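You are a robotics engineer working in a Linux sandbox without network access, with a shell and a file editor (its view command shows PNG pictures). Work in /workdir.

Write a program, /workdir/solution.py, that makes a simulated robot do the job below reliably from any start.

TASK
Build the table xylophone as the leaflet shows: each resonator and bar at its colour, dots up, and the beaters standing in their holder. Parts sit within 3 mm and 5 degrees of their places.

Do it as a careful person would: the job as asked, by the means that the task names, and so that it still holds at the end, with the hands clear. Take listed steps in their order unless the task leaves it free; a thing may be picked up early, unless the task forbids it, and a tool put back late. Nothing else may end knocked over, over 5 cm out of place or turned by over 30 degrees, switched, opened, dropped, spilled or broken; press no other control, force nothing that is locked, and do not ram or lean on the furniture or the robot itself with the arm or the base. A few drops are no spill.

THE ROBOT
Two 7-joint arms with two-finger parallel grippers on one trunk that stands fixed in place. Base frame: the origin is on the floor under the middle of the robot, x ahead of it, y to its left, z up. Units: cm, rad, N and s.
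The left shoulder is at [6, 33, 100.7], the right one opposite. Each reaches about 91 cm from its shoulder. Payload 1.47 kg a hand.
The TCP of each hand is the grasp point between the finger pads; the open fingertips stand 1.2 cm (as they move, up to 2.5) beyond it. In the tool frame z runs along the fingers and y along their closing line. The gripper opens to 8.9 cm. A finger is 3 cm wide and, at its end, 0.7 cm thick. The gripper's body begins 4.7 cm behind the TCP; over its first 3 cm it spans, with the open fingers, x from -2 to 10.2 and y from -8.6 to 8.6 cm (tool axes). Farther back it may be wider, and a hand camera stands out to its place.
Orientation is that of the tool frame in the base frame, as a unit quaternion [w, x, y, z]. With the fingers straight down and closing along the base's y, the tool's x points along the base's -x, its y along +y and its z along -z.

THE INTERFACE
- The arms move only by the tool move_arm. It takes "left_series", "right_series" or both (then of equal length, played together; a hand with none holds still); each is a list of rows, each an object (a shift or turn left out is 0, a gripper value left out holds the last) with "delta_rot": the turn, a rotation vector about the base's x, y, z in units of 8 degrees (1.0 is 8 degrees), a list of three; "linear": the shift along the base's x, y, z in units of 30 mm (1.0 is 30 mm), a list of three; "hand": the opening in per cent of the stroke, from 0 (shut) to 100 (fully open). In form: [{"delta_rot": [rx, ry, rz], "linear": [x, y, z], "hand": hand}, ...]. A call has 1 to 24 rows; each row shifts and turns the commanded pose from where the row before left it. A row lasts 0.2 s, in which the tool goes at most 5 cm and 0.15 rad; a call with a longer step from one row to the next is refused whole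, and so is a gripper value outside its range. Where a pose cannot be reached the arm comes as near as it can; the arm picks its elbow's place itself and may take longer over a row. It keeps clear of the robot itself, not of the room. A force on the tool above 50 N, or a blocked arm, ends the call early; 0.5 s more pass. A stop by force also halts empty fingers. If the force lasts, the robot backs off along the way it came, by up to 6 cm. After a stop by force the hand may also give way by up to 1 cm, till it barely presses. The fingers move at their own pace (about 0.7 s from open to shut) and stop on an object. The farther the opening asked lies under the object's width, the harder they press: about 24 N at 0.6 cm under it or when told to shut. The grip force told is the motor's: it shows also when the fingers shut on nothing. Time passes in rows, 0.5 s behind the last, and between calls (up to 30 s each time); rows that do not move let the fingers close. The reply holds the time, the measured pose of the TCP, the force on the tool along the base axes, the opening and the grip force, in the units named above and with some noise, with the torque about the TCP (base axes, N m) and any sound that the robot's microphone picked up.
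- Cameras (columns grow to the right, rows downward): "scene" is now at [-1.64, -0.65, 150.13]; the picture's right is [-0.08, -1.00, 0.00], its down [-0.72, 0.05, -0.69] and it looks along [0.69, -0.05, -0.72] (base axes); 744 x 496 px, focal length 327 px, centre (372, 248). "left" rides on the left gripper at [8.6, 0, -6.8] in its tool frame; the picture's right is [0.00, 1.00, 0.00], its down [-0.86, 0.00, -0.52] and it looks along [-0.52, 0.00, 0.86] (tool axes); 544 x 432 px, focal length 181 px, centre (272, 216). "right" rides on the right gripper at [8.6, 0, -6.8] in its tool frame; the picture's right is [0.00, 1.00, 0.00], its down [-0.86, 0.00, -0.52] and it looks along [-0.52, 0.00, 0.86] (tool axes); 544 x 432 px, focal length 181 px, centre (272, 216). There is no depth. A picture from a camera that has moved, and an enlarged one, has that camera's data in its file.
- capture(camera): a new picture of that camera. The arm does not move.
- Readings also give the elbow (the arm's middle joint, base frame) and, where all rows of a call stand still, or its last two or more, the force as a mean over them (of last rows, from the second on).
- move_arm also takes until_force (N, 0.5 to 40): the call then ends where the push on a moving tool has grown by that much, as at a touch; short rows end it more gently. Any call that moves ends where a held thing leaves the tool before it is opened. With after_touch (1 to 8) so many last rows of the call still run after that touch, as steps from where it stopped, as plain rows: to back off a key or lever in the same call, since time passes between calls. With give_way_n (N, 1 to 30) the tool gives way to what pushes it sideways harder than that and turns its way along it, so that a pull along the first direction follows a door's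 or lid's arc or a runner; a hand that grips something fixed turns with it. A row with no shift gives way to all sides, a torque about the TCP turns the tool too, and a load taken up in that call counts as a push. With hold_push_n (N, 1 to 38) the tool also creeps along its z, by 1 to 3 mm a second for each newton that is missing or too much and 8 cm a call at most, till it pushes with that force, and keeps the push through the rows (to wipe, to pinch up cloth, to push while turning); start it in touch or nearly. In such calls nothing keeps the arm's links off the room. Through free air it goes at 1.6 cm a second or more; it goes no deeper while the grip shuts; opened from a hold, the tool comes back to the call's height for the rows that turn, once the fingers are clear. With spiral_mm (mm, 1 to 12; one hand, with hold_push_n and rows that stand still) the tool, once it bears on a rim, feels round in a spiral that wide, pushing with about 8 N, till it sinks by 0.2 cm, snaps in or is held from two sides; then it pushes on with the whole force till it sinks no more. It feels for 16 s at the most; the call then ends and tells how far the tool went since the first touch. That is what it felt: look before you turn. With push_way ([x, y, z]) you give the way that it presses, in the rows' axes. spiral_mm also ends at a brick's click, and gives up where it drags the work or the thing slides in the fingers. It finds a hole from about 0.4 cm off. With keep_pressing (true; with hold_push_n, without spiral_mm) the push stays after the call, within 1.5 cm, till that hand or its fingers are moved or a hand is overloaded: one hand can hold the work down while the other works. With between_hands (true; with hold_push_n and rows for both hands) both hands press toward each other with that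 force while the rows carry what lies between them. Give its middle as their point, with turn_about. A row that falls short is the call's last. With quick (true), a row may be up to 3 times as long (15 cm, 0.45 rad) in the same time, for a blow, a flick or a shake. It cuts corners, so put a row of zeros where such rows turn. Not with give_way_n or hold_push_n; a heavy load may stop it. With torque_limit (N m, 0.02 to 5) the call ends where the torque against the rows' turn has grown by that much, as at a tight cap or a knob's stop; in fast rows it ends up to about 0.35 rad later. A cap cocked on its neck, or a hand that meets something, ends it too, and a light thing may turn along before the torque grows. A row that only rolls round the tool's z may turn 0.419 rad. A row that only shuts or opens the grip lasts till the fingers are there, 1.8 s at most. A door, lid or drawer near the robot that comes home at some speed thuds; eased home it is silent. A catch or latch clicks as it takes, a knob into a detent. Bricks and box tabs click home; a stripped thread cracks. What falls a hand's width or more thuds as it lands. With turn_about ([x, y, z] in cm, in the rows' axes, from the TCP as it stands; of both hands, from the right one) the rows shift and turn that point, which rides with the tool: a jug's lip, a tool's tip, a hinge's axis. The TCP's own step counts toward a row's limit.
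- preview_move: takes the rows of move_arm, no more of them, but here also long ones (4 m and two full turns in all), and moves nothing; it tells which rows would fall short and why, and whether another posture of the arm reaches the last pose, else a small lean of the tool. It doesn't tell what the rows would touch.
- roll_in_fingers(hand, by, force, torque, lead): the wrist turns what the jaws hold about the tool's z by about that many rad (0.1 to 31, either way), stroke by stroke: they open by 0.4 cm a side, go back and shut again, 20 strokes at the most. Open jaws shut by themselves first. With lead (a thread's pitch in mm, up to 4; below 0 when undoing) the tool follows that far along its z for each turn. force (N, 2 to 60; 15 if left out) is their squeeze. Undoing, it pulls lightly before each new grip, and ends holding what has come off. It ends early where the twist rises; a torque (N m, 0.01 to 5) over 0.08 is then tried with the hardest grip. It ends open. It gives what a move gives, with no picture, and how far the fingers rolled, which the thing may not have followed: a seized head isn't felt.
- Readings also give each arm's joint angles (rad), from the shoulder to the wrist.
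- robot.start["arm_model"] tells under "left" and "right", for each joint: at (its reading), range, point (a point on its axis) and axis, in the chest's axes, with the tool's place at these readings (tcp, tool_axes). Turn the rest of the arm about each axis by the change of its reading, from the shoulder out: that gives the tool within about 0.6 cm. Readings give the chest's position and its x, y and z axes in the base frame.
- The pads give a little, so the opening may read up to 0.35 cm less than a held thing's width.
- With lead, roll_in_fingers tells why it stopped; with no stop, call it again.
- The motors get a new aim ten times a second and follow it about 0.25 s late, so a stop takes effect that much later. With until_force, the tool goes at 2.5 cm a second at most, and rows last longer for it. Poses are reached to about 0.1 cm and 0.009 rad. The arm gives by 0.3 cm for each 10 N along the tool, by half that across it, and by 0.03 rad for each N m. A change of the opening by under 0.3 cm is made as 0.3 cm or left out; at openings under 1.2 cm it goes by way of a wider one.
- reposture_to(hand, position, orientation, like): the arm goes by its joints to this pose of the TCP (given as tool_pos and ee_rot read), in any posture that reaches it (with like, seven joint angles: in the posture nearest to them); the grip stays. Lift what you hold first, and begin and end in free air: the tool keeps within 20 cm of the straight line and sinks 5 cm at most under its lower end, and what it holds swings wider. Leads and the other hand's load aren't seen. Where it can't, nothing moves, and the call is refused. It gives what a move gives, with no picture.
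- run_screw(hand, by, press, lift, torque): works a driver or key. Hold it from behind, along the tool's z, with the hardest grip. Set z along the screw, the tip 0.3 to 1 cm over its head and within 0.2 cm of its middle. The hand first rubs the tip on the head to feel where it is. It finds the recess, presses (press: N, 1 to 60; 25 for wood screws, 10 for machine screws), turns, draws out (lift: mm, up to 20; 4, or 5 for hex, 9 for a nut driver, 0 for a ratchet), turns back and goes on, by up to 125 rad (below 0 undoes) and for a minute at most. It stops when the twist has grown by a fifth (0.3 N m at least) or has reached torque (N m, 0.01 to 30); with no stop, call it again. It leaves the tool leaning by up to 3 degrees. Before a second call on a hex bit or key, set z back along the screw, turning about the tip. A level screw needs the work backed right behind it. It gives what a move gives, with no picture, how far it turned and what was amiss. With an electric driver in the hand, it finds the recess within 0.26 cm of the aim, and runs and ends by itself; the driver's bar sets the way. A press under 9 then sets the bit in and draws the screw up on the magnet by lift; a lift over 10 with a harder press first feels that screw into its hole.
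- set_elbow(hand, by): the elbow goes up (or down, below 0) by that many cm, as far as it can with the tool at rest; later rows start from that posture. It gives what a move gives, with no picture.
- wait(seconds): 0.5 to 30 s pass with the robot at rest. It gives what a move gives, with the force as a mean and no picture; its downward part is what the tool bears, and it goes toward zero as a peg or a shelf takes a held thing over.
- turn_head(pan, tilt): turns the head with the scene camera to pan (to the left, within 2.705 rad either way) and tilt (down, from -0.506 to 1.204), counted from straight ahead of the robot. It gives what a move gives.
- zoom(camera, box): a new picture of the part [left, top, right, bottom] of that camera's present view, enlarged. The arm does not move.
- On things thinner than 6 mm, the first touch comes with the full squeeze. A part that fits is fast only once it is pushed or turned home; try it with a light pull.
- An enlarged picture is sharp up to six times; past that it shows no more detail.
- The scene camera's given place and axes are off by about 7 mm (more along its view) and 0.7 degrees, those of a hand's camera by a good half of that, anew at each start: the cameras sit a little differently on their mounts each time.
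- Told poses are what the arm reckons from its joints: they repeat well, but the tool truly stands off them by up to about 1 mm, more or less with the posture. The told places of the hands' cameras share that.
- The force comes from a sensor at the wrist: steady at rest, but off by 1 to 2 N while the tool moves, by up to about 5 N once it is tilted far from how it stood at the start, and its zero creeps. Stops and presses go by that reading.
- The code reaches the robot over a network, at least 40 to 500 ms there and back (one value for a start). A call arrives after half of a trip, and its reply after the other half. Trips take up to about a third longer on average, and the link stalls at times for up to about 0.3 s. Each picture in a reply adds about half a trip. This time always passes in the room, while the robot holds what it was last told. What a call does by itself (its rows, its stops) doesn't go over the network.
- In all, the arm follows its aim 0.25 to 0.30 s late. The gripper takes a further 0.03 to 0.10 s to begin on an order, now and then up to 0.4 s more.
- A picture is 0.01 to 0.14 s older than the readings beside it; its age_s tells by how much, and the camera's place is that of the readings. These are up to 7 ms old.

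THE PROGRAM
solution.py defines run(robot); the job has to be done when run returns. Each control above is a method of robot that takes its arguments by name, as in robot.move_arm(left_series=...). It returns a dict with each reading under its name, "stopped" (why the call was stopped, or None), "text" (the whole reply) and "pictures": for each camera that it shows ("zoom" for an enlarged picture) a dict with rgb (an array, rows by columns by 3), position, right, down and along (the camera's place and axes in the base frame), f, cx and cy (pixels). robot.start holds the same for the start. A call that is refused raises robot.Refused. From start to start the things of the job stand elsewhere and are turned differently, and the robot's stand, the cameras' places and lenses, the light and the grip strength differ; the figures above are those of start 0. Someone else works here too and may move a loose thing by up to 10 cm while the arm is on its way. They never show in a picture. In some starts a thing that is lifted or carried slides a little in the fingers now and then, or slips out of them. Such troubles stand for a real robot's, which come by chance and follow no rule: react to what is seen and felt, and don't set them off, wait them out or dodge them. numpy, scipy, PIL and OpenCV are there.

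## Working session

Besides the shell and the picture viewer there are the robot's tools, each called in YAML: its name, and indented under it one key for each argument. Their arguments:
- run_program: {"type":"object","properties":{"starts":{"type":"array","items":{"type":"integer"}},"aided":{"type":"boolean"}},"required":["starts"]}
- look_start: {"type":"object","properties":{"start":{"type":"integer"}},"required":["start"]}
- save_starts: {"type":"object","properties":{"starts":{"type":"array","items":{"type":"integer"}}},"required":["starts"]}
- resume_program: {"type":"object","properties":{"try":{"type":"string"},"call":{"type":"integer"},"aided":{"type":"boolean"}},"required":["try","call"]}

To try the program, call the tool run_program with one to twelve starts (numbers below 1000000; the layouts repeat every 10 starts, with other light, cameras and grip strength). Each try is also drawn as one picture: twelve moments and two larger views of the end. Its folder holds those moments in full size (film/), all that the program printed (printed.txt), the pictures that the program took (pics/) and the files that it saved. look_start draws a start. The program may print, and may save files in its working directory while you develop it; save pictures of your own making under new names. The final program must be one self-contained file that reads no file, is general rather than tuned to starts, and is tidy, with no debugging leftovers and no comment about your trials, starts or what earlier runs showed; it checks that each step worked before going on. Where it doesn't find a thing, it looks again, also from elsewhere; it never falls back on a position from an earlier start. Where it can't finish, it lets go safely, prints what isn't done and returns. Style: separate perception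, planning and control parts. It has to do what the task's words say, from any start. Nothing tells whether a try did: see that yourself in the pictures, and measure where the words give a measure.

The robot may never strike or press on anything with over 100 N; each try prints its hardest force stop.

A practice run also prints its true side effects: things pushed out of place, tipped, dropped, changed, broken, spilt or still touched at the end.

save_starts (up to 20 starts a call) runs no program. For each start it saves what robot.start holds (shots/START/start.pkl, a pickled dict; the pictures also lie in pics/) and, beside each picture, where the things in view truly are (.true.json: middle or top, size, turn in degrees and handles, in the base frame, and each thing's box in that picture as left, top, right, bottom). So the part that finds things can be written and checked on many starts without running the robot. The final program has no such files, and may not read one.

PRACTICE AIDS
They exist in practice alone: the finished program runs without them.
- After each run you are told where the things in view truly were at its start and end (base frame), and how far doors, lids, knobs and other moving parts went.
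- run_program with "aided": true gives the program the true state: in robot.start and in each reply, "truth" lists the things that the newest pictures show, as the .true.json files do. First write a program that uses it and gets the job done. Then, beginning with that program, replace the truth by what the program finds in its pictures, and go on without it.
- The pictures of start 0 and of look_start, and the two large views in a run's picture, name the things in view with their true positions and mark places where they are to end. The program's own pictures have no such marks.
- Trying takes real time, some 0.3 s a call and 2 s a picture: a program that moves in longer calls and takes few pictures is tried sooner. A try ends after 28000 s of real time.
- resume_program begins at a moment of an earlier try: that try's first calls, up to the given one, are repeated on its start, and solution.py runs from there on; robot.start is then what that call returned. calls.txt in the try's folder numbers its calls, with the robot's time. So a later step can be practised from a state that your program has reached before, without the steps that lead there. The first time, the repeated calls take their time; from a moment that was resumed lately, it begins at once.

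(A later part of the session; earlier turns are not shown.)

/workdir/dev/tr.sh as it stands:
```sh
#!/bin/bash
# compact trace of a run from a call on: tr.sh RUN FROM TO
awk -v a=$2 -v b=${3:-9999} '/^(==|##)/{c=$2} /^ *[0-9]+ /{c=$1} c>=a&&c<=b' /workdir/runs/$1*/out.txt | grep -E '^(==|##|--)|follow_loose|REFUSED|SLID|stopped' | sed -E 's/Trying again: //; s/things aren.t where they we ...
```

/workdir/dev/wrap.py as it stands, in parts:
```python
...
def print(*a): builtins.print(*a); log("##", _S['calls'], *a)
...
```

run_program:
  starts: [100,101,102,103,104,105,106,107,108,109]

```text
start 100: the program ran to its end; ended at 986 s after 530 calls; force stops 0; side effects: none; picture: runs/037_start100/film.png
truly, at the start (base frame, cm): xylophone frame middle [81.9, 0.4, 79.4], turned -91.0 degrees; pin rail middle [53.0, -5.2, 76.0], turned -92.0 degrees; pin rail middle [60.4, 3.5, 76.0], turned -87.0 degrees; red resonator middle [58.8, -32.7, 78.1], turned 87.0 degrees; red dot bar middle [77.4, 26.3, 74.7], turned -92.0 degrees; orange resonator middle [55.8, 32.3, 77.6], turned 85.0 degrees; orange dot bar middle [73.3, -38.4, 74.7], turned -93.0 degrees; yellow resonator middle [56.7, -43.7, 77.2], turned 75.0 degrees; yellow dot bar middle [73.2, 39.3, 74.7], turned -90.0 degrees; green resonator middle [69.9, 52.3, 77.1], turned 105.0 degrees; green dot bar middle [73.6, -25.8, 74.7], turned -95.0 degrees; teal resonator middle [60.0, -24.1, 76.7], turned 120.0 degrees; teal dot bar middle [76.2, -46.1, 74.7], turned -104.0 degrees; blue resonator middle [60.6, 40.2, 76.4], turned 91.0 degrees; blue dot bar middle [72.4, 34.0, 74.7], turned -94.0 degrees; purple resonator middle [53.6, -32.7, 76.2], turned 93.0 degrees
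truly, at the end (base frame, cm): xylophone frame middle [81.9, 0.4, 79.4], turned -91.0 degrees; pin rail middle [86.7, 2.1, 85.4], turned -94.0 degrees; pin rail middle [77.2, 2.3, 85.4], turned -88.0 degrees; red resonator middle [82.3, 17.0, 80.7], turned 114.0 degrees; red dot bar middle [82.2, 17.0, 86.2], turned -91.0 degrees; orange resonator middle [82.2, 12.7, 81.2], turned 78.0 degrees; orange dot bar middle [82.2, 12.7, 86.2], turned -92.0 degrees; yellow dot bar middle [82.1, 8.4, 86.2], turned -91.0 degrees; green resonator middle [82.0, 4.3, 81.7], turned 76.0 degrees; green dot bar middle [82.0, 4.4, 86.2], turned -92.0 degrees; teal resonator middle [82.0, 0.2, 82.1], turned 141.0 degrees; teal dot bar middle [82.0, 0.1, 86.2], turned -92.0 degrees; blue resonator middle [81.8, -4.1, 82.4], turned 50.0 degrees; blue dot bar middle [81.8, -4.0, 86.2], turned -92.0 degrees; purple dot bar middle [81.7, -8.2, 86.2], turned -92.0 degrees; pink resonator middle [81.7, -12.6, 82.8], turned 93.0 degrees
The xylophone is built.

start 101: the program ran to its end; ended at 989 s after 514 calls; force stops 0; side effects: none; picture: runs/037_start101/film.png
truly, at the start (base frame, cm): xylophone frame middle [82.3, 0.8, 79.4], turned -92.0 degrees; pin rail middle [54.9, 1.2, 76.0], turned -88.0 degrees; pin rail middle [59.8, -0.3, 76.0], turned -93.0 degrees; red resonator middle [59.1, -32.1, 78.1], turned 69.0 degrees; red dot bar middle [74.0, 26.7, 74.7], turned -91.0 degrees; orange resonator middle [55.2, 31.7, 77.6], turned 94.0 degrees; orange dot bar middle [74.2, -38.2, 74.7], turned -98.0 degrees; yellow resonator middle [53.8, -44.4, 77.2], turned 98.0 degrees; yellow dot bar middle [75.9, 38.4, 74.7], turned -96.0 degrees; green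 resonator middle [58.2, 46.2, 77.1], turned 126.0 degrees; green dot bar middle [79.3, -25.8, 74.7], turned -94.0 degrees; teal resonator middle [65.1, -26.8, 76.7], turned 73.0 degrees; teal dot bar middle [76.4, -49.0, 74.7], turned -63.0 degrees; blue resonator middle [62.1, 33.8, 76.4], turned 55.0 degrees; blue dot bar middle [76.1, 32.0, 74.7], turned -90.0 degrees; purple resonator middle [57.0, -38.5, 76.2], turned 109.0 degrees
truly, at the end (base frame, cm): xylophone frame middle [82.3, 0.9, 79.4], turned -92.0 degrees; pin rail middle [77.6, 2.9, 85.4], turned -90.0 degrees; pin rail middle [87.1, 2.5, 85.4], turned -95.0 degrees; red resonator middle [83.0, 17.3, 80.7], turned 87.0 degrees; red dot bar middle [83.0, 17.5, 86.2], turned -93.0 degrees; orange resonator middle [82.8, 13.1, 81.2], turned 96.0 degrees; orange dot bar middle [82.8, 13.3, 86.2], turned -93.0 degrees; yellow resonator middle [82.6, 9.1, 81.6], turned 139.0 degrees; yellow dot bar middle [82.6, 9.0, 86.2], turned -93.0 degrees; green resonator middle [82.5, 4.7, 81.7], turned 100.0 degrees; green dot bar middle [82.4, 4.9, 86.2], turned -93.0 degrees; teal resonator middle [82.2, 0.6, 82.1], turned 75.0 degrees; teal dot bar middle [82.2, 0.7, 86.2], turned -93.0 degrees; blue resonator middle [82.1, -3.6, 82.4], turned 39.0 degrees; blue dot bar middle [82.0, -3.5, 86.2], turned -93.0 degrees; purple dot bar middle [81.8, -7.7, 86.2], turned -93.0 degrees
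The xylophone is built.

start 102: the program ran to its end; ended at 890 s after 521 calls; force stops 0; side effects: none; picture: runs/037_start102/film.png
truly, at the start (base frame, cm): xylophone frame middle [77.9, 1.2, 79.4], turned -93.0 degrees; pin rail middle [51.8, -0.8, 76.0], turned -90.0 degrees; pin rail middle [60.6, 1.9, 76.0], turned -92.0 degrees; red resonator middle [57.0, -31.4, 78.1], turned 95.0 degrees; red dot bar middle [73.2, 27.0, 74.7], turned -91.0 degrees; orange resonator middle [54.1, 32.4, 77.6], turned 88.0 degrees; orange dot bar middle [74.2, -39.1, 74.7], turned -92.0 degrees; yellow resonator middle [55.2, -46.1, 77.2], turned 82.0 degrees; yellow dot bar middle [76.0, 38.5, 74.7], turned -86.0 degrees; green resonator middle [54.3, 46.0, 77.1], turned 54.0 degrees; green dot bar middle [75.8, -26.2, 74.7], turned -89.0 degrees; teal resonator middle [57.4, -19.9, 76.7], turned 94.0 degrees; teal dot bar middle [78.0, -49.0, 74.7], turned -121.0 degrees; blue resonator middle [60.9, 37.5, 76.4], turned 93.0 degrees; blue dot bar middle [76.7, 32.6, 74.7], turned -87.0 degrees; purple resonator middle [59.0, -38.6, 76.2], turned 76.0 degrees
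truly, at the end (base frame, cm): xylophone frame middle [77.9, 1.2, 79.4], turned -93.0 degrees; pin rail middle [82.8, 2.7, 85.4], turned -96.0 degrees; pin rail middle [73.3, 3.3, 85.4], turned -90.0 degrees; red resonator middle [78.9, 17.6, 80.7], turned 111.0 degrees; red dot bar middle [78.9, 17.8, 86.2], turned -93.0 degrees; orange resonator middle [78.6, 13.4, 81.2], turned 82.0 degrees; orange dot bar middle [78.7, 13.6, 86.2], turned -93.0 degrees; yellow resonator middle [78.3, 9.3, 81.6], turned 124.0 degrees; yellow dot bar middle [78.4, 9.4, 86.2], turned -93.0 degrees; green resonator middle [78.2, 5.1, 81.7], turned 20.0 degrees; green dot bar middle [78.1, 5.2, 86.2], turned -93.0 degrees; teal resonator middle [77.9, 0.9, 82.1], turned 100.0 degrees; teal dot bar middle [77.9, 1.0, 86.2], turned -93.0 degrees; blue resonator middle [77.6, -3.3, 82.4], turned 54.0 degrees; blue dot bar middle [77.6, -3.2, 86.2], turned -93.0 degrees; purple dot bar middle [77.4, -7.3, 86.2], turned -93.0 degrees
The xylophone is built.

start 103: the program ran to its end; ended at 910 s after 565 calls; force stops 0; side effects: none; picture: runs/037_start103/film.png
truly, at the start (base frame, cm): xylophone frame middle [78.9, -0.9, 79.4], turned -85.0 degrees; pin rail middle [56.2, 0.0, 76.0], turned -89.0 degrees; pin rail middle [60.4, -0.1, 76.0], turned -88.0 degrees; red resonator middle [57.8, -32.7, 78.1], turned 76.0 degrees; red dot bar middle [73.1, 26.6, 74.7], turned -94.0 degrees; orange resonator middle [67.0, 33.3, 77.6], turned 94.0 degrees; orange dot bar middle [77.5, -38.9, 74.7], turned -91.0 degrees; yellow resonator middle [60.1, -48.3, 77.2], turned 114.0 degrees; yellow dot bar middle [72.7, 38.3, 74.7], turned -90.0 degrees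; green resonator middle [53.2, 36.8, 77.1], turned 102.0 degrees; green dot bar middle [75.0, -26.4, 74.7], turned -86.0 degrees; teal resonator middle [61.2, -26.3, 76.7], turned 101.0 degrees; teal dot bar middle [75.9, -45.0, 74.7], turned -96.0 degrees; blue resonator middle [57.7, 42.7, 76.4], turned 73.0 degrees; blue dot bar middle [83.5, 33.0, 74.7], turned -89.0 degrees; purple resonator middle [61.8, -39.7, 76.2], turned 61.0 degrees
truly, at the end (base frame, cm): xylophone frame middle [78.9, -0.9, 79.4], turned -85.0 degrees; pin rail middle [74.0, 0.6, 85.4], turned -82.0 degrees; pin rail middle [83.5, 1.4, 85.4], turned -88.0 degrees; red resonator middle [77.5, 15.7, 80.7], turned 93.0 degrees; red dot bar middle [77.5, 15.5, 86.2], turned -85.0 degrees; orange resonator middle [77.9, 11.3, 81.2], turned 70.0 degrees; orange dot bar middle [77.9, 11.4, 86.2], turned -85.0 degrees; yellow resonator middle [78.2, 7.3, 81.6], turned 161.0 degrees; yellow dot bar middle [78.3, 7.4, 86.2], turned -85.0 degrees; green resonator middle [78.6, 3.1, 81.7], turned 74.0 degrees; green dot bar middle [78.6, 3.2, 86.2], turned -85.0 degrees; teal resonator middle [79.1, -1.1, 82.1], turned 103.0 degrees; teal dot bar middle [78.9, -1.0, 86.2], turned -85.0 degrees; blue resonator middle [79.3, -5.2, 82.4], turned 36.0 degrees; blue dot bar middle [79.3, -5.2, 86.2], turned -85.0 degrees; purple resonator middle [79.7, -9.4, 82.6], turned 70.0 degrees
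The xylophone is built.

start 104: the program ran to its end; ended at 1149 s after 552 calls; force stops 0; side effects: none; picture: runs/037_start104/film.png
truly, at the start (base frame, cm): xylophone frame middle [83.5, 0.2, 79.4], turned -91.0 degrees; pin rail middle [54.2, -10.5, 76.0], turned -89.0 degrees; pin rail middle [60.0, 0.9, 76.0], turned -86.0 degrees; red resonator middle [57.8, -32.8, 78.1], turned 89.0 degrees; red dot bar middle [75.0, 25.9, 74.7], turned -92.0 degrees; orange resonator middle [52.7, 26.6, 77.6], turned 96.0 degrees; orange dot bar middle [73.2, -39.0, 74.7], turned -87.0 degrees; yellow resonator middle [53.4, -45.1, 77.2], turned 85.0 degrees; yellow dot bar middle [79.2, 39.1, 74.7], turned -90.0 degrees; green resonator middle [53.0, 41.0, 77.1], turned 95.0 degrees; green dot bar middle [73.2, -26.5, 74.7], turned -93.0 degrees; teal resonator middle [59.6, -22.0, 76.7], turned 102.0 degrees; teal dot bar middle [70.7, -47.4, 74.7], turned -75.0 degrees; blue resonator middle [60.4, 33.9, 76.4], turned 74.0 degrees; blue dot bar middle [73.1, 31.4, 74.7], turned -92.0 degrees; purple resonator middle [58.7, -42.3, 76.2], turned 83.0 degrees
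truly, at the end (base frame, cm): xylophone frame middle [83.5, 0.2, 79.4], turned -91.0 degrees; pin rail middle [88.2, 1.9, 85.4], turned -94.0 degrees; pin rail middle [78.7, 2.1, 85.4], turned -88.0 degrees; red resonator middle [83.9, 16.8, 80.7], turned 124.0 degrees; red dot bar middle [83.7, 16.8, 86.2], turned -91.0 degrees; orange resonator middle [83.6, 12.5, 81.2], turned 86.0 degrees; orange dot bar middle [83.6, 12.5, 86.2], turned -91.0 degrees; yellow resonator middle [83.6, 8.2, 81.6], turned 129.0 degrees; yellow dot bar middle [83.7, 8.3, 86.2], turned -91.0 degrees; green resonator middle [83.5, 4.0, 81.7], turned 66.0 degrees; green dot bar middle [83.4, 4.3, 86.2], turned -91.0 degrees; teal resonator middle [83.5, -0.1, 82.1], turned 103.0 degrees; teal dot bar middle [83.3, 0.1, 86.2], turned -91.0 degrees; blue resonator middle [83.3, -4.3, 82.4], turned 42.0 degrees; blue dot bar middle [83.2, -4.1, 86.2], turned -91.0 degrees; purple dot bar middle [83.1, -8.3, 86.2], turned -91.0 degrees
Trying again: the right arm didn't get through: stopped in row 7 (right hand): the held thing left the tool; the commanded pose is now the measured one.
The xylophone is built.

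start 105: the program ran to its end; ended at 841 s after 512 calls; force stops 0; side effects: none; picture: runs/037_start105/film.png
truly, at the start (base frame, cm): xylophone frame middle [77.4, -0.8, 79.4], turned -90.0 degrees; pin rail middle [55.1, -0.6, 76.0], turned -87.0 degrees; pin rail middle [61.6, 0.5, 76.0], turned -90.0 degrees; red resonator middle [53.2, -28.5, 78.1], turned 100.0 degrees; red dot bar middle [78.0, 26.2, 74.7], turned -94.0 degrees; orange resonator middle [62.2, 31.5, 77.6], turned 84.0 degrees; orange dot bar middle [77.4, -37.2, 74.7], turned -91.0 degrees; yellow resonator middle [58.5, -48.9, 77.2], turned 89.0 degrees; yellow dot bar middle [82.0, 38.3, 74.7], turned -97.0 degrees; green resonator middle [57.1, 49.1, 77.1], turned 63.0 degrees; green dot bar middle [74.4, -25.9, 74.7], turned -88.0 degrees; teal resonator middle [63.0, -32.6, 76.7], turned 114.0 degrees; teal dot bar middle [73.4, -47.0, 74.7], turned -102.0 degrees; blue resonator middle [53.0, 29.5, 76.4], turned 85.0 degrees; blue dot bar middle [77.4, 32.0, 74.7], turned -90.0 degrees; purple resonator middle [56.0, -38.2, 76.2], turned 90.0 degrees
truly, at the end (base frame, cm): xylophone frame middle [77.4, -0.8, 79.4], turned -90.0 degrees; pin rail middle [82.1, 1.1, 85.4], turned -93.0 degrees; pin rail middle [72.7, 1.0, 85.4], turned -87.0 degrees; red resonator middle [77.3, 15.8, 80.7], turned 121.0 degrees; red dot bar middle [77.2, 15.8, 86.2], turned -90.0 degrees; orange resonator middle [77.2, 11.5, 81.2], turned 79.0 degrees; orange dot bar middle [77.3, 11.6, 86.2], turned -90.0 degrees; yellow resonator middle [77.3, 7.3, 81.6], turned 132.0 degrees; yellow dot bar middle [77.3, 7.5, 86.2], turned -90.0 degrees; green resonator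 middle [77.4, 3.1, 81.7], turned 20.0 degrees; green dot bar middle [77.3, 3.3, 86.2], turned -90.0 degrees; teal resonator middle [77.3, -1.1, 82.1], turned 141.0 degrees; teal dot bar middle [77.4, -0.9, 86.2], turned -90.0 degrees; blue dot bar middle [77.3, -5.1, 86.2], turned -90.0 degrees; purple resonator middle [77.5, -9.5, 82.6], turned 125.0 degrees; purple dot bar middle [77.4, -9.3, 86.2], turned -90.0 degrees
The xylophone is built.

start 106: the program ran to its end; ended at 882 s after 521 calls; force stops 0; side effects: none; picture: runs/037_start106/film.png
truly, at the start (base frame, cm): xylophone frame middle [78.8, -0.6, 79.4], turned -88.0 degrees; pin rail middle [56.4, 2.7, 76.0], turned -89.0 degrees; pin rail middle [61.3, -0.1, 76.0], turned -91.0 degrees; red resonator middle [56.9, -31.1, 78.1], turned 91.0 degrees; red dot bar middle [75.8, 27.1, 74.7], turned -88.0 degrees; orange resonator middle [60.2, 31.4, 77.6], turned 93.0 degrees; orange dot bar middle [76.6, -38.6, 74.7], turned -90.0 degrees; yellow resonator middle [71.1, -53.0, 77.2], turned 75.0 degrees; yellow dot bar middle [75.8, 38.1, 74.7], turned -82.0 degrees; green resonator middle [58.8, 44.5, 77.1], turned 100.0 degrees; green dot bar middle [78.0, -26.4, 74.7], turned -93.0 degrees; teal resonator middle [56.2, -20.4, 76.7], turned 108.0 degrees; teal dot bar middle [77.8, -44.7, 74.7], turned -84.0 degrees; blue resonator middle [61.3, 39.1, 76.4], turned 85.0 degrees; blue dot bar middle [75.0, 32.1, 74.7], turned -90.0 degrees; purple resonator middle [65.1, -45.1, 76.2], turned 78.0 degrees
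truly, at the end (base frame, cm): xylophone frame middle [78.8, -0.6, 79.4], turned -88.0 degrees; pin rail middle [83.5, 1.4, 85.4], turned -91.0 degrees; pin rail middle [74.0, 1.2, 85.4], turned -85.0 degrees; red resonator middle [78.2, 16.0, 80.7], turned 121.0 degrees; red dot bar middle [78.3, 16.1, 86.2], turned -89.0 degrees; orange resonator middle [78.4, 11.8, 81.2], turned 88.0 degrees; orange dot bar middle [78.4, 11.9, 86.2], turned -88.0 degrees; yellow resonator middle [78.6, 7.6, 81.6], turned 122.0 degrees; yellow dot bar middle [78.5, 7.7, 86.2], turned -88.0 degrees; green resonator middle [78.7, 3.4, 81.7], turned 65.0 degrees; green dot bar middle [78.6, 3.5, 86.2], turned -88.0 degrees; teal resonator middle [78.8, -0.8, 82.1], turned 123.0 degrees; teal dot bar middle [78.8, -0.7, 86.2], turned -88.0 degrees; blue resonator middle [78.9, -5.0, 82.4], turned 56.0 degrees; blue dot bar middle [78.9, -4.9, 86.2], turned -88.0 degrees; purple resonator middle [79.0, -9.2, 82.6], turned 108.0 degrees
The xylophone is built.

start 107: the program ran to its end; ended at 992 s after 602 calls; force stops 0; side effects: none; picture: runs/037_start107/film.png
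truly, at the start (base frame, cm): xylophone frame middle [78.7, 0.9, 79.4], turned -90.0 degrees; pin rail middle [52.2, -3.1, 76.0], turned -89.0 degrees; pin rail middle [58.3, -0.3, 76.0], turned -94.0 degrees; red resonator middle [58.2, -32.8, 78.1], turned 84.0 degrees; red dot bar middle [74.6, 26.2, 74.7], turned -92.0 degrees; orange resonator middle [55.6, 33.0, 77.6], turned 81.0 degrees; orange dot bar middle [77.3, -38.6, 74.7], turned -96.0 degrees; yellow resonator middle [54.7, -44.7, 77.2], turned 96.0 degrees; yellow dot bar middle [71.6, 38.3, 74.7], turned -99.0 degrees; green resonator middle [57.0, 45.4, 77.1], turned 65.0 degrees; green dot bar middle [73.2, -25.8, 74.7], turned -87.0 degrees; teal resonator middle [60.6, -25.0, 76.7], turned 83.0 degrees; teal dot bar middle [74.3, -49.0, 74.7], turned -82.0 degrees; blue resonator middle [58.1, 39.0, 76.4], turned 115.0 degrees; blue dot bar middle [75.0, 32.1, 74.7], turned -90.0 degrees; purple resonator middle [64.1, -39.4, 76.2], turned 87.0 degrees
truly, at the end (base frame, cm): xylophone frame middle [78.7, 0.9, 79.4], turned -90.0 degrees; pin rail middle [74.0, 2.8, 85.4], turned -87.0 degrees; pin rail middle [83.4, 2.8, 85.4], turned -93.0 degrees; red resonator middle [78.7, 17.5, 80.7], turned 108.0 degrees; red dot bar middle [78.9, 17.5, 86.2], turned -91.0 degrees; orange resonator middle [78.7, 13.3, 81.2], turned 76.0 degrees; orange dot bar middle [78.7, 13.4, 86.2], turned -90.0 degrees; yellow resonator middle [78.7, 9.1, 81.6], turned 141.0 degrees; yellow dot bar middle [78.7, 9.2, 86.2], turned -90.0 degrees; green resonator middle [78.7, 4.9, 81.7], turned 21.0 degrees; green dot bar middle [78.8, 5.0, 86.2], turned -90.0 degrees; teal resonator middle [78.7, 0.6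, 82.1], turned 106.0 degrees; teal dot bar middle [78.7, 0.8, 86.2], turned -90.0 degrees; blue resonator middle [78.7, -3.5, 82.4], turned 78.0 degrees; blue dot bar middle [78.7, -3.4, 86.2], turned -91.0 degrees; purple dot bar middle [78.6, -7.6, 86.2], turned -90.0 degrees
The xylophone is built.

start 108: the program ran to its end; ended at 920 s after 580 calls; force stops 0; side effects: none; picture: runs/037_start108/film.png
truly, at the start (base frame, cm): xylophone frame middle [78.0, -1.1, 79.4], turned -89.0 degrees; pin rail middle [54.9, 1.4, 76.0], turned -92.0 degrees; pin rail middle [60.0, -0.5, 76.0], turned -91.0 degrees; red resonator middle [56.2, -31.4, 78.1], turned 79.0 degrees; red dot bar middle [73.1, 27.0, 74.7], turned -92.0 degrees; orange resonator middle [61.4, 33.0, 77.6], turned 81.0 degrees; orange dot bar middle [72.9, -37.9, 74.7], turned -96.0 degrees; yellow resonator middle [66.5, -44.3, 77.2], turned 70.0 degrees; yellow dot bar middle [75.1, 38.3, 74.7], turned -89.0 degrees; green resonator middle [55.0, 45.6, 77.1], turned 92.0 degrees; green dot bar middle [70.7, -26.6, 74.7], turned -88.0 degrees; teal resonator middle [53.4, -23.9, 76.7], turned 82.0 degrees; teal dot bar middle [82.1, -48.4, 74.7], turned -92.0 degrees; blue resonator middle [53.4, 34.7, 76.4], turned 102.0 degrees; blue dot bar middle [75.0, 32.1, 74.7], turned -90.0 degrees; purple resonator middle [57.5, -43.2, 76.2], turned 113.0 degrees
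truly, at the end (base frame, cm): xylophone frame middle [78.0, -1.1, 79.4], turned -89.0 degrees; pin rail middle [82.7, 0.9, 85.4], turned -91.0 degrees; pin rail middle [73.2, 0.7, 85.4], turned -86.0 degrees; red resonator middle [77.7, 15.5, 80.7], turned 101.0 degrees; red dot bar middle [77.6, 15.6, 86.2], turned -88.0 degrees; orange resonator middle [77.8, 11.2, 81.2], turned 48.0 degrees; orange dot bar middle [77.6, 11.4, 86.2], turned -89.0 degrees; yellow resonator middle [77.7, 7.0, 81.6], turned -22.0 degrees; yellow dot bar middle [77.9, 7.2, 86.2], turned -89.0 degrees; green resonator middle [77.9, 2.7, 81.7], turned 68.0 degrees; green dot bar middle [77.9, 3.0, 86.2], turned -88.0 degrees; teal dot bar middle [78.0, -1.2, 86.2], turned -89.0 degrees; blue dot bar middle [78.2, -5.4, 86.2], turned -89.0 degrees; purple resonator middle [78.2, -9.7, 82.6], turned 150.0 degrees; purple dot bar middle [78.1, -9.6, 86.2], turned -88.0 degrees; pink resonator middle [78.3, -14.0, 82.8], turned 61.0 degrees
Trying again: the right arm didn't get through: stopped in row 6 (right hand): the held thing left the tool; the commanded pose is now the measured one.
The xylophone is built.

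start 109: the program ran to its end; ended at 921 s after 562 calls; force stops 0; side effects: none; picture: runs/037_start109/film.png
truly, at the start (base frame, cm): xylophone frame middle [82.7, 0.5, 79.4], turned -80.0 degrees; pin rail middle [53.9, 0.5, 76.0], turned -83.0 degrees; pin rail middle [60.4, -3.9, 76.0], turned -91.0 degrees; red resonator middle [56.9, -31.4, 78.1], turned 105.0 degrees; red dot bar middle [75.0, 25.9, 74.7], turned -90.0 degrees; orange resonator middle [56.5, 33.0, 77.6], turned 82.0 degrees; orange dot bar middle [74.2, -38.6, 74.7], turned -85.0 degrees; yellow resonator middle [54.2, -44.7, 77.2], turned 79.0 degrees; yellow dot bar middle [76.0, 38.3, 74.7], turned -93.0 degrees; green resonator middle [63.0, 31.0, 77.1], turned 91.0 degrees; green dot bar middle [73.7, -26.1, 74.7], turned -84.0 degrees; teal resonator middle [54.5, -22.7, 76.7], turned 70.0 degrees; teal dot bar middle [73.6, -48.2, 74.7], turned -82.0 degrees; blue resonator middle [53.3, 39.3, 76.4], turned 93.0 degrees; blue dot bar middle [75.9, 32.0, 74.7], turned -86.0 degrees; purple resonator middle [53.5, -37.8, 76.2], turned 115.0 degrees
truly, at the end (base frame, cm): xylophone frame middle [82.7, 0.5, 79.4], turned -80.0 degrees; pin rail middle [77.7, 1.5, 85.4], turned -77.0 degrees; pin rail middle [87.0, 3.1, 85.4], turned -83.0 degrees; red resonator middle [79.8, 16.8, 80.7], turned 128.0 degrees; red dot bar middle [79.8, 16.9, 86.2], turned -80.0 degrees; orange resonator middle [80.7, 12.5, 81.2], turned 66.0 degrees; orange dot bar middle [80.5, 12.8, 86.2], turned -80.0 degrees; yellow dot bar middle [81.1, 8.6, 86.2], turned -80.0 degrees; green resonator middle [82.1, 4.3, 81.7], turned 77.0 degrees; green dot bar middle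 [81.9, 4.5, 86.2], turned -80.0 degrees; teal resonator middle [82.8, 0.3, 82.1], turned 69.0 degrees; teal dot bar middle [82.7, 0.4, 86.2], turned -80.0 degrees; blue resonator middle [83.5, -4.0, 82.4], turned 68.0 degrees; blue dot bar middle [83.3, -3.8, 86.2], turned -81.0 degrees; purple resonator middle [84.2, -8.1, 82.6], turned 117.0 degrees; purple dot bar middle [84.0, -7.9, 86.2], turned -80.0 degrees
Trying again: things aren't where they were.
The xylophone is built.
```

```bash
cd /workdir/dev; python3 sm.py 037 036 | cut -c1-230 | head -60
```

```text
--- 037_start100
243:bt1>S | 262:bt2<S | 345:orangeB>S x1 | 499:bt2> 530 The xylophone is built.
--- 037_start101
247:bt1>S | 267:bt2<S | 484:bt2> 514 The xylophone is built.
--- 037_start102
68:yellowR> x1 | 247:bt1<S | 267:bt2>S | 489:bt2> 521 The xylophone is built.
--- 037_start103
216:rail2> x7 slid[ 0.15 -0.05 -0.15 -0.07 -0.9 0.24] | 289:bt1<S | 309:bt2>S | 535:bt2> 565 The xylophone is built.
--- 037_start104
27:redR< x1 REF | 128:tealR< x1 | 152:blueR< slid[ 0.21 -0.01 -0.01 0. 0.01 -0. ] | 241:rail2> SLIP@253 z89.12 | 291:bt1<S | 311:bt2>S | 370:greenB> slid[ 0.13 -0.01 -0.44 -0.01 3.89 0.09] | 519:bt2> slid[ 0.02 -0.2 -0.07 -0.12 -1
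--- 037_start105
241:bt1>S REF | 261:bt2<S | 481:bt2< 511 The xylophone is built.
--- 037_start106
68:yellowR> REF | 221:rail2> slid[ 0.33 -0.01 -0.79 0.03 -4.86 -0.04] | 241:bt1<S | 261:bt2>S | 456:bt1> slid[-0.02 -0.25 0. -0. 0.3 0. ] | 480:bt2> x1 slid[ 0.02 -0.19 -0.08 -0.35 -1.19 -0. ] 520 The xylophone is built.
--- 037_start107
154:purpleR> x1 | 249:bt1<S | 269:bt2>S | 394:blueB< x1 | 421:purpleB< x6 slid[ 0.1 0.01 -0.2 -0.01 4.23 -0.1 ] slid[-0.06 -0.02 0.07 0. 2.06 -0.03] slid[ 0.05 0. -0.16 0.01 3.35 0. ] slid[0.05 0.01 0.12 0. 2.85 0.01] | 483:pinkB>
--- 037_start108
70:yellowR> SLIP@82 z94.58 | 118:yellowR>S x1 slid[-0.23 -0.02 0.01 -0.05 -0.14 -0. ] | 137:yellowR> slid[ 0.04 0.22 0.04 0.07 -0.16 0. ] | 159:tealR< slid[-0.02 0.06 -0.6 -0. -2.07 -0. ] | 241:rail1< slid[ 0.03 -0.01 -0.61 0.04 0
--- 037_start109
90:greenR< 95 things aren't where they were. | 255:bt1<S | 276:bt2>S | 400:blueB< x1 slid[ 0.09 -0.04 -0.28 -0.02 3.16 -0.05] slid[-0. 0.03 0.01 0.02 2.07 0.22] | 425:purpleB< x3 | 463:pinkB> x2 | 530:bt2> 562 The xylophone is bui
--- 036_start90
73:yellowR> slid[ 0.2 0.05 -0.01 0. -0.1 0. ] | 98:greenR< SLIP@110 z93.94 | 251:rail2> x1 slid[ 0.25 0.07 -0.94 -0.02 -5.12 -0.06] | 291:bt1<S | 312:bt2>S | 416:tealB> SLIP@426 z78.87 | 440:tealB> SLIP@451 z92.46 | 488:blueB< SLI
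--- 036_start91
253:bt1<S | 273:bt2>S | 333:orangeB>S 338 things aren't where they were. | 352:orangeB>S 358 things aren't where they were. | 372:orangeB>S 376 things aren't where they were. | 390:orangeB>S 394 things aren't where they were. | 40
--- 036_start92
27:redR< SLIP@36 z85.82 | 218:rail1< slid[-0.15 -0.11 -0.23 0.01 -0.93 0.26] | 267:bt1>S | 287:bt2<S | 376:greenB> slid[ 0.05 0.04 -0.48 0.01 2.97 -0.03] | 395:tealB> slid[-0.07 0.01 -0.42 0. 1.06 -0.04] | 502:bt2> 533 The xylopho
--- 036_start93
245:bt1>S | 264:bt2<S | 452:bt1> slid[-0.01 0.23 -0. -0.07 0.21 0. ] | 477:bt2> 508 The xylophone is built.
--- 036_start94
243:bt1>S | 262:bt2<S | 303:yellowB< SLIP@314 z92.7 | 349:orangeB>S x1 | 386:yellowB<S x1 slid[ 0.16 -0.08 0.2 -0.02 -0.05 -0.04] | 466:purpleB< slid[ 0.13 -0.03 -0.19 -0.01 2.52 -0.1 ] | 485:pinkB> slid[-0.02 -0.04 -0.39 0. 0.56 
--- 036_start95
27:redR< x3 | 250:bt1>S | 269:bt2<S | 492:bt2> 523 The xylophone is built.
--- 036_start96
218:rail2> x1 | 250:bt1<S | 270:bt2>S | 481:bt2> 511 The xylophone is built.
--- 036_start97
235:bt1>S | 255:bt2<S | 357:tealB> x1 | 399:purpleB< slid[ 0. 0.01 0.12 0.01 -2.09 -0.13] | 475:bt2< 506 The xylophone is built.
--- 036_start98
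67:yellowR> slid[ 0.17 0.12 0.02 0. -0.02 -0. ] | 172:pinkR> x1 | 223:rail2< slid[ 0.15 -0.03 -0.6 0.01 -2.3 0.16] | 243:bt1<S | 263:bt2>S | 454:bt1> slid[-0.01 -0.23 -0. 0.56 0.16 -0. ] | 479:bt2> 509 The xylophone is built.
--- 036_start99
238:bt1<S | 259:bt2>S | 401:purpleB< x3 | 438:pinkB> x2 | 476:bt1> slid[-0. 0.2 -0.06 0.28 0.02 -0. ] | 501:bt2> slid[-0.01 0.2 0.01 -0.02 0.05 0. ] 531 The xylophone is built.
```

```bash
cd /workdir/dev; ./tr.sh 037_start103 226 270 | grep -vE " look |^$" | cut -c1-128 | head -64
```

```text
 235 t402 move r n9 [73.2 0.4 89.1 ] az7.7 p58.3 w4.6 F[0.8, -0.3, -0.2] G STOP force
 245 t412 move r n10 [73.0 0.4 88.6] az7.0 p58.2 r1.0 w4.6 F[1.3, 1.7, 0.3] G STOP force
 SLID [ 0.1 -0.0 -0.1 -0.0 -0.9 0.2]
 251 t419 move r n10 [73.1 0.4 88.7] az7.2 p57.6 w4.6 F[1.0, 0.7, 0.2] G STOP force
 259 t426 move r n10 [73.1 0.7 89.3] az8.3 p57.3 w4.6 F[1.0, -0.4, 1.2] G STOP force
 265 t432 move r n10 [73.3 0.4 89.1 ] az7.8 p57.2 w4.6 F[1.2, -1.1, -0.2] G STOP force
 270 t437 move r n11 [73.0 0.4 89.3] az7.8 p57.3 w4.6 F[1.1, -0.5, 1.2] G STOP force
```

```bash
cd /workdir/dev; ./tr.sh 037_start107 432 484 | grep -vE " look |^$|SLID" | cut -c1-122 | head -70
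```

```text
 442 t760 move l n14 [77.4 -7.5 90.1] az-2.0 p56.4 w3.2 F[-0.3, -0.5, 0.6] G STOP force
 448 t767 move l n15 [77.2 -7.3 90.4 ] az-1.2 p62.4 w3.2 F[-0.2, -0.5, 2.0] G STOP force
 454 t773 move l n14 [77.3 -7.5 90.0] az-1.4 p62.2 w3.2 F[-0.2, -0.7, 0.7] G STOP force
 463 t784 move l n14 [76.7 -7.4 90.2] az-1.0 p67.6 w3.2 F[0.0, -0.8, 2.2] G STOP force
 468 t789 move l n14 [76.9 -7.6 90. ] az-1.3 p67.2 w3.2 F[0.7, -0.8, 1.1] G STOP force
 474 t796 move l n13 [77.0 -7.3 90.1] az-0.8 p69.2 w3.2 F[-0.1, -1.0, 1.8] G STOP force
== 483 pink bar right c0.5/0.0 pick [ 74.6 -31.9 77.0] az4.3 p55.9 o4.5 place [ 77.3 -11.6 88.7] az-1.4 p56.1
```

```bash
cd /workdir/dev; f(){ awk -v a=$2 -v b=$3 '/^ *[0-9]+ (t|look)/{c=$1} c>=a&&c<=b' ../runs/$1/out.txt | grep -vE "look |SLID" | sed -E 's/ G stopped.*/ STOP/; s/ F\[[^]]*\]//; s/follow_//; s/ +/ /g' | cut -c1-100; }; f 037_start107 436 483 | grep -E "held|STOP| G|frame|seated"; echo; f 037_start103 230 278 | grep -E "held|STOP| G|frame|seated"
```

```text
 held purple bar [ 0.01 0.01 -0.07 0.02 0.33 -0.06] s0.81 n101
 frame frame [-0.03 0.03 0.18 -0.45 -0.07 0.03] s0.81 n609
 442 t760 move l n14 [77.44 -7.5 90.14] az-2.0 p56.4 r0.6 w3.2 STOP
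 held purple bar [ 0.11 0. -0.2 0.09 4.22 -0.15] s0.80 n94
 held purple bar [-0. -0.02 0.03 0.04 1.71 -0.05] s0.86 n102
 frame frame [ 0.03 -0.04 0.18 -0.53 -0.09 0.01] s0.77 n593
 448 t767 move l n15 [77.25 -7.39 90.4 ] az-1.2 p62.4 r0.3 w3.2 STOP
 held purple bar [-0.06 -0.02 0.07 0.04 2.06 -0.04] s0.84 n101
 held purple bar [-0. -0.01 0.07 0.01 0.32 0.01] s0.84 n97
 frame frame [-0.02 0.07 0.13 -0.35 -0.06 -0.07] s0.79 n583
 454 t773 move l n14 [77.36 -7.54 90.07] az-1.4 p62.2 r0.3 w3.2 STOP
 held purple bar [ 0.05 0. -0.16 0.08 3.35 -0.02] s0.77 n91
 held purple bar [ 0.04 -0.02 0.06 0.02 1.51 -0.13] s0.86 n102
 frame frame [-0.01 -0.03 0.13 -0.4 -0.05 0.05] s0.79 n587
 463 t784 move l n14 [76.76 -7.48 90.24] az-1.0 p67.6 r0.4 w3.2 STOP
 held purple bar [ 0.04 0.03 0.13 0.03 1.77 -0.03] s0.84 n98
 held purple bar [ 0.05 -0. 0.11 0.03 1.49 -0.04] s0.85 n94
 frame frame [ 0.01 0.01 0.14 -0.36 -0.04 0. ] s0.77 n573
 468 t789 move l n14 [76.92 -7.62 90. ] az-1.3 p67.2 r0.1 w3.2 STOP
 held purple bar [ 0.05 0.01 0.12 0.06 2.84 -0.01] s0.84 n100
 held purple bar [-0.02 0.01 0.06 0.01 0.51 -0.14] s0.84 n97
 frame frame [-0. 0.03 0.11 -0.31 -0.07 -0.04] s0.78 n583
 474 t796 move l n13 [77.05 -7.39 90.17] az-0.8 p69.2 r-0.0 w3.2 STOP
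 held purple bar [-0.04 0.01 0.07 0.01 0.88 -0.05] s0.84 n98
 held purple bar [-0.02 -0. 0.02 0.01 0.67 -0.06] s0.84 n93
 frame frame [-0. -0.01 0.12 -0.3 -0.03 0.04] s0.77 n547
 479 t802 move l n13 [76.94 -7.66 88.79] az-1.5 p69.1 r0.5 w3.2 G 
 held purple bar [-0.05 0.01 0.12 0.02 0.8 -0.03] s0.78 n88
 frame frame [ 0. 0.01 0.09 -0.34 -0.06 -0.04] s0.74 n562
 seated_pose purple bar [-0.02 -0.2 0. 0. 0.03 0.01] s0.92 n114

 held pin rail 2 [ 0.08 -0.01 0.07 -0.01 -0.03 0.08] s0.70 n146
 frame frame [ 0.1 0.18 0.03 0.09 0.07 -0.25] s0.75 n844
 held pin rail 2 [ 0.06 0.01 0.01 -0.2 0.05 0.1 ] s0.64 n134
 frame frame [-0.02 -0.01 0.03 0.08 0.04 0.04] s0.74 n864
 235 t402 move r n9 [73.23 0.44 89.1 ] az7.7 p58.3 r0.3 w4.6 STOP
 held pin rail 2 [0.09 0.03 0.07 0.01 0.12 0.18] s0.61 n129
 held pin rail 2 [ 0.06 0.02 0.05 0.05 -0.15 0.2 ] s0.65 n138
 frame frame [-0.01 0.02 0.03 0.1 0.08 0. ] s0.74 n850
 245 t412 move r n10 [73.04 0.4 88.69] az7.0 p58.2 r1.0 w4.6 STOP
 held pin rail 2 [ 0.09 -0.06 -0.12 -0.27 0.03 0.15] s0.70 n138
 held pin rail 2 [ 0.15 -0.03 -0.15 0.04 -0.9 0.23] s0.64 n117
 frame frame [ 0.01 -0.02 0.04 0.1 0.1 -0.01] s0.74 n852
 251 t419 move r n10 [73.19 0.42 88.75] az7.2 p57.6 r0.8 w4.6 STOP
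 held pin rail 2 [-0.06 -0.08 -0.03 -0.3 1.03 -0.06] s0.64 n127
 held pin rail 2 [ 0.02 -0.06 -0.08 0. -0.06 -0. ] s0.69 n126
 frame frame [ 0. 0. 0.03 0.12 0.09 -0. ] s0.73 n854
 259 t426 move r n10 [73.15 0.71 89.38] az8.3 p57.3 r-0.7 w4.6 STOP
 held pin rail 2 [ 0. -0.03 -0.09 0.17 0.06 0.13] s0.72 n133
 held pin rail 2 [ 0.02 -0.04 -0.05 0.12 -0.02 -0.07] s0.66 n130
 frame frame [0.02 0.01 0.03 0.11 0.17 0. ] s0.73 n867
 265 t432 move r n10 [73.34 0.44 89.1 ] az7.8 p57.2 r-0.1 w4.6 STOP
 held pin rail 2 [ 0. -0.01 -0.03 -0.1 0.3 0.14] s0.72 n133
 held pin rail 2 [-0.06 -0.06 -0.03 -0.14 0.19 0.01] s0.71 n130
 frame frame [-0.03 0.01 0.01 0.11 0.1 -0.01] s0.73 n851
 270 t437 move r n11 [73.09 0.48 89.39] az7.8 p57.3 r0.1 w4.6 STOP
 held pin rail 2 [-0.04 -0.04 -0.03 -0.34 0.59 0.07] s0.69 n137
 held pin rail 2 [-0.07 -0.09 0.02 -0.22 0.29 0.11] s0.71 n141
 frame frame [ 0.01 -0.04 0.04 0.1 0.16 0.01] s0.72 n854
```

```bash
cd /workdir/dev; cat > t70.py <<'EOF'
import glob,re,sys,numpy as np
np.set_printoptions(precision=2,suppress=True,linewidth=200)
R=[]
for d in sorted(sum([glob.glob(f'/workdir/runs/{r}*') for r in sys.argv[1:]],[])):
    rows=[]; cur=None
    for l in open(d+'/out.txt'):
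        m=re.match(r'== \d+ cpu\d+ (\w+) bar (\w)',l)
        if l.startswith('=='): cur=None; g=0
        if m and 'STAGE' not in l: cur=(m[1],m[2])
        if cur:
            m=re.match(r' *(\d+) t\d+ move . n\d+ \[ *([-\d.]+) +([-\d.]+) +([-\d.]+) *\].* G ',l)
            if m and float(m[4])>85: g+=1
            m=re.match(r' +seated_pose \w+ bar \[(.*)\] s',l)
            if m and g: rows.append((*cur,g-1,np.array(m[1].split(),float)[[0,1,5]])); cur=None
    R.append(rows)
    if sum(r[2] for r in rows)>1: print(d[-8:],' '.join(f"{r[0][:2]}{r[1]}{'x%d'%r[2] if r[2] else ''}({100*r[3][0]:.0f},{100*r[3][1]:.0f})" for r in rows))
A=np.array([(r[3],np.mean([q[3] for q in rows[:i]],axis=0),[q[3] for q in rows[:i] if q[1]==r[1]][-1]) for rows in R for i,r in enumerate(rows) if any(q[1]==r[1] for q in rows[:i])])
print(len(A),'mean',A[:,0].mean(0),'sd',A[:,0].std(0))
for j in (1,2): print([round(np.corrcoef(A[:,0,k],A[:,j,k])[0,1],2) for k in range(3)])
import collections
for col in 'red orange yellow green teal blue purple pink'.split():
    for h in 'lr':
        S=[r for rows in R for r in rows if r[:2]==(col,h)]
        if len(S)>5: print(col,h,len(S),'miss',sum(r[2]>0 for r in S),np.mean([r[3] for r in S],0),np.std([r[3] for r in S],0))
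EOF
python3 t70.py 026 027 028 029 030 032 036 037
```

```text
_start45 rel(0,4) orr(7,3) yel(8,4) grr(3,-13) bll(3,-13) pul(-6,-5) ter(3,-5) pirx3(1,-13)
_start99 rel(-1,5) orr(9,-1) yel(-6,10) grr(7,-11) ter(-2,-13) bll(0,-19) pulx3(3,-17) pirx2(7,-21)
start107 rel(10,4) orr(-9,6) yel(-7,-1) grr(6,-9) ter(5,-7) bllx1(4,-10) pulx6(-2,-20) pirx6(-1,-21)
start109 rel(5,-2) orr(7,-7) yel(-3,-14) grr(-2,-4) ter(-2,-7) bllx1(-7,-14) pulx3(-7,-16) pirx2(-8,-21)
373 mean [-0.02 -0.04  0.03] sd [0.05 0.05 0.23]
[np.float64(0.08), np.float64(0.36), np.float64(0.11)]
[np.float64(0.12), np.float64(0.36), np.float64(0.09)]
red l 63 miss 0 [ 0.02  0.   -0.  ] [0.04 0.05 0.21]
orange l 9 miss 0 [ 0.04 -0.02 -0.16] [0.03 0.06 0.15]
orange r 53 miss 0 [ 0.02 -0.01 -0.04] [0.05 0.05 0.23]
yellow l 62 miss 0 [ 0.01 -0.01  0.04] [0.05 0.04 0.17]
green r 62 miss 0 [-0.01 -0.02  0.05] [0.04 0.04 0.19]
teal r 62 miss 2 [-0.01 -0.03  0.03] [0.04 0.04 0.26]
blue l 62 miss 3 [-0.03 -0.04  0.03] [0.05 0.05 0.21]
purple l 62 miss 5 [-0.04 -0.06  0.05] [0.05 0.05 0.22]
pink r 62 miss 8 [-0.03 -0.08 -0.  ] [0.04 0.05 0.32]
```

```bash
cd /workdir/dev; ls; wc -l src/*; diff -rq src src_v12; ls /workdir/runs | tail -5
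```

```text
b1.py
b2.py
b3.py
b4.py
b5.py
b6.py
b7.py
ba.pkl
base9.txt
built.py
c1.py
cal.pkl
data.py
e1.py
e2.py
e3.py
e4.py
e5.py
e6.py
e7.py
ed.py
ends.py
harness.py
k2.py
k3.py
kin.py
lay.pkl
lib.py
m.png
m1.png
m2.png
meas.py
mk.py
mont.py
new9.txt
new9b.txt
new9c_a.txt
new9c_b.txt
new9d_a.txt
new9d_b.txt
o1
o1.txt
o2
o2.txt
ov.py
rp.py
rv.py
sm.py
src
src_v1
src_v10
src_v11
src_v12
src_v2
src_v3
src_v4
src_v5
src_v6
src_v7
src_v8
src_v9
sv.py
t1.py
t10.py
t11.py
t12.py
t13.py
t14.py
t15.py
t16.py
t17.py
t18.py
t19.py
t2.py
t20.py
t21.py
t22.py
t23.py
t24.py
t25.py
t26.py
t27.py
t28.py
t29.py
t3.py
t30.py
t31.py
t32.py
t32_a.pkl
t32_b.pkl
t33.py
t34.py
t35.py
t36.py
t37.py
t38.py
t39.py
t4.py
t40.py
t41.py
t42.py
t43.py
t44.py
t45.py
t46.py
t47.py
t48.py
t49.py
t5.py
t50.py
t51.py
t52.py
t53.py
t54.py
t55.py
t56.py
t56_028.pkl
t56_029.pkl
t57.py
t58.py
t59.py
t6.py
t60.py
t60_a.pkl
t60_b.pkl
t61.py
t62.py
t63.py
t64.py
t65.py
t66.py
t67.py
t68.py
t69.py
t7.py
t70.py
t8.py
t9.py
tr.sh
viz.py
wrap.py
xlib.py
zv.py
   155 src/p1_geometry.py
   461 src/p2_things.py
   482 src/p3_perception.py
   510 src/p4_planning.py
   160 src/p5_control.py
   450 src/p6_job.py
  2218 total
037_start105
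037_start106
037_start107
037_start108
037_start109
```

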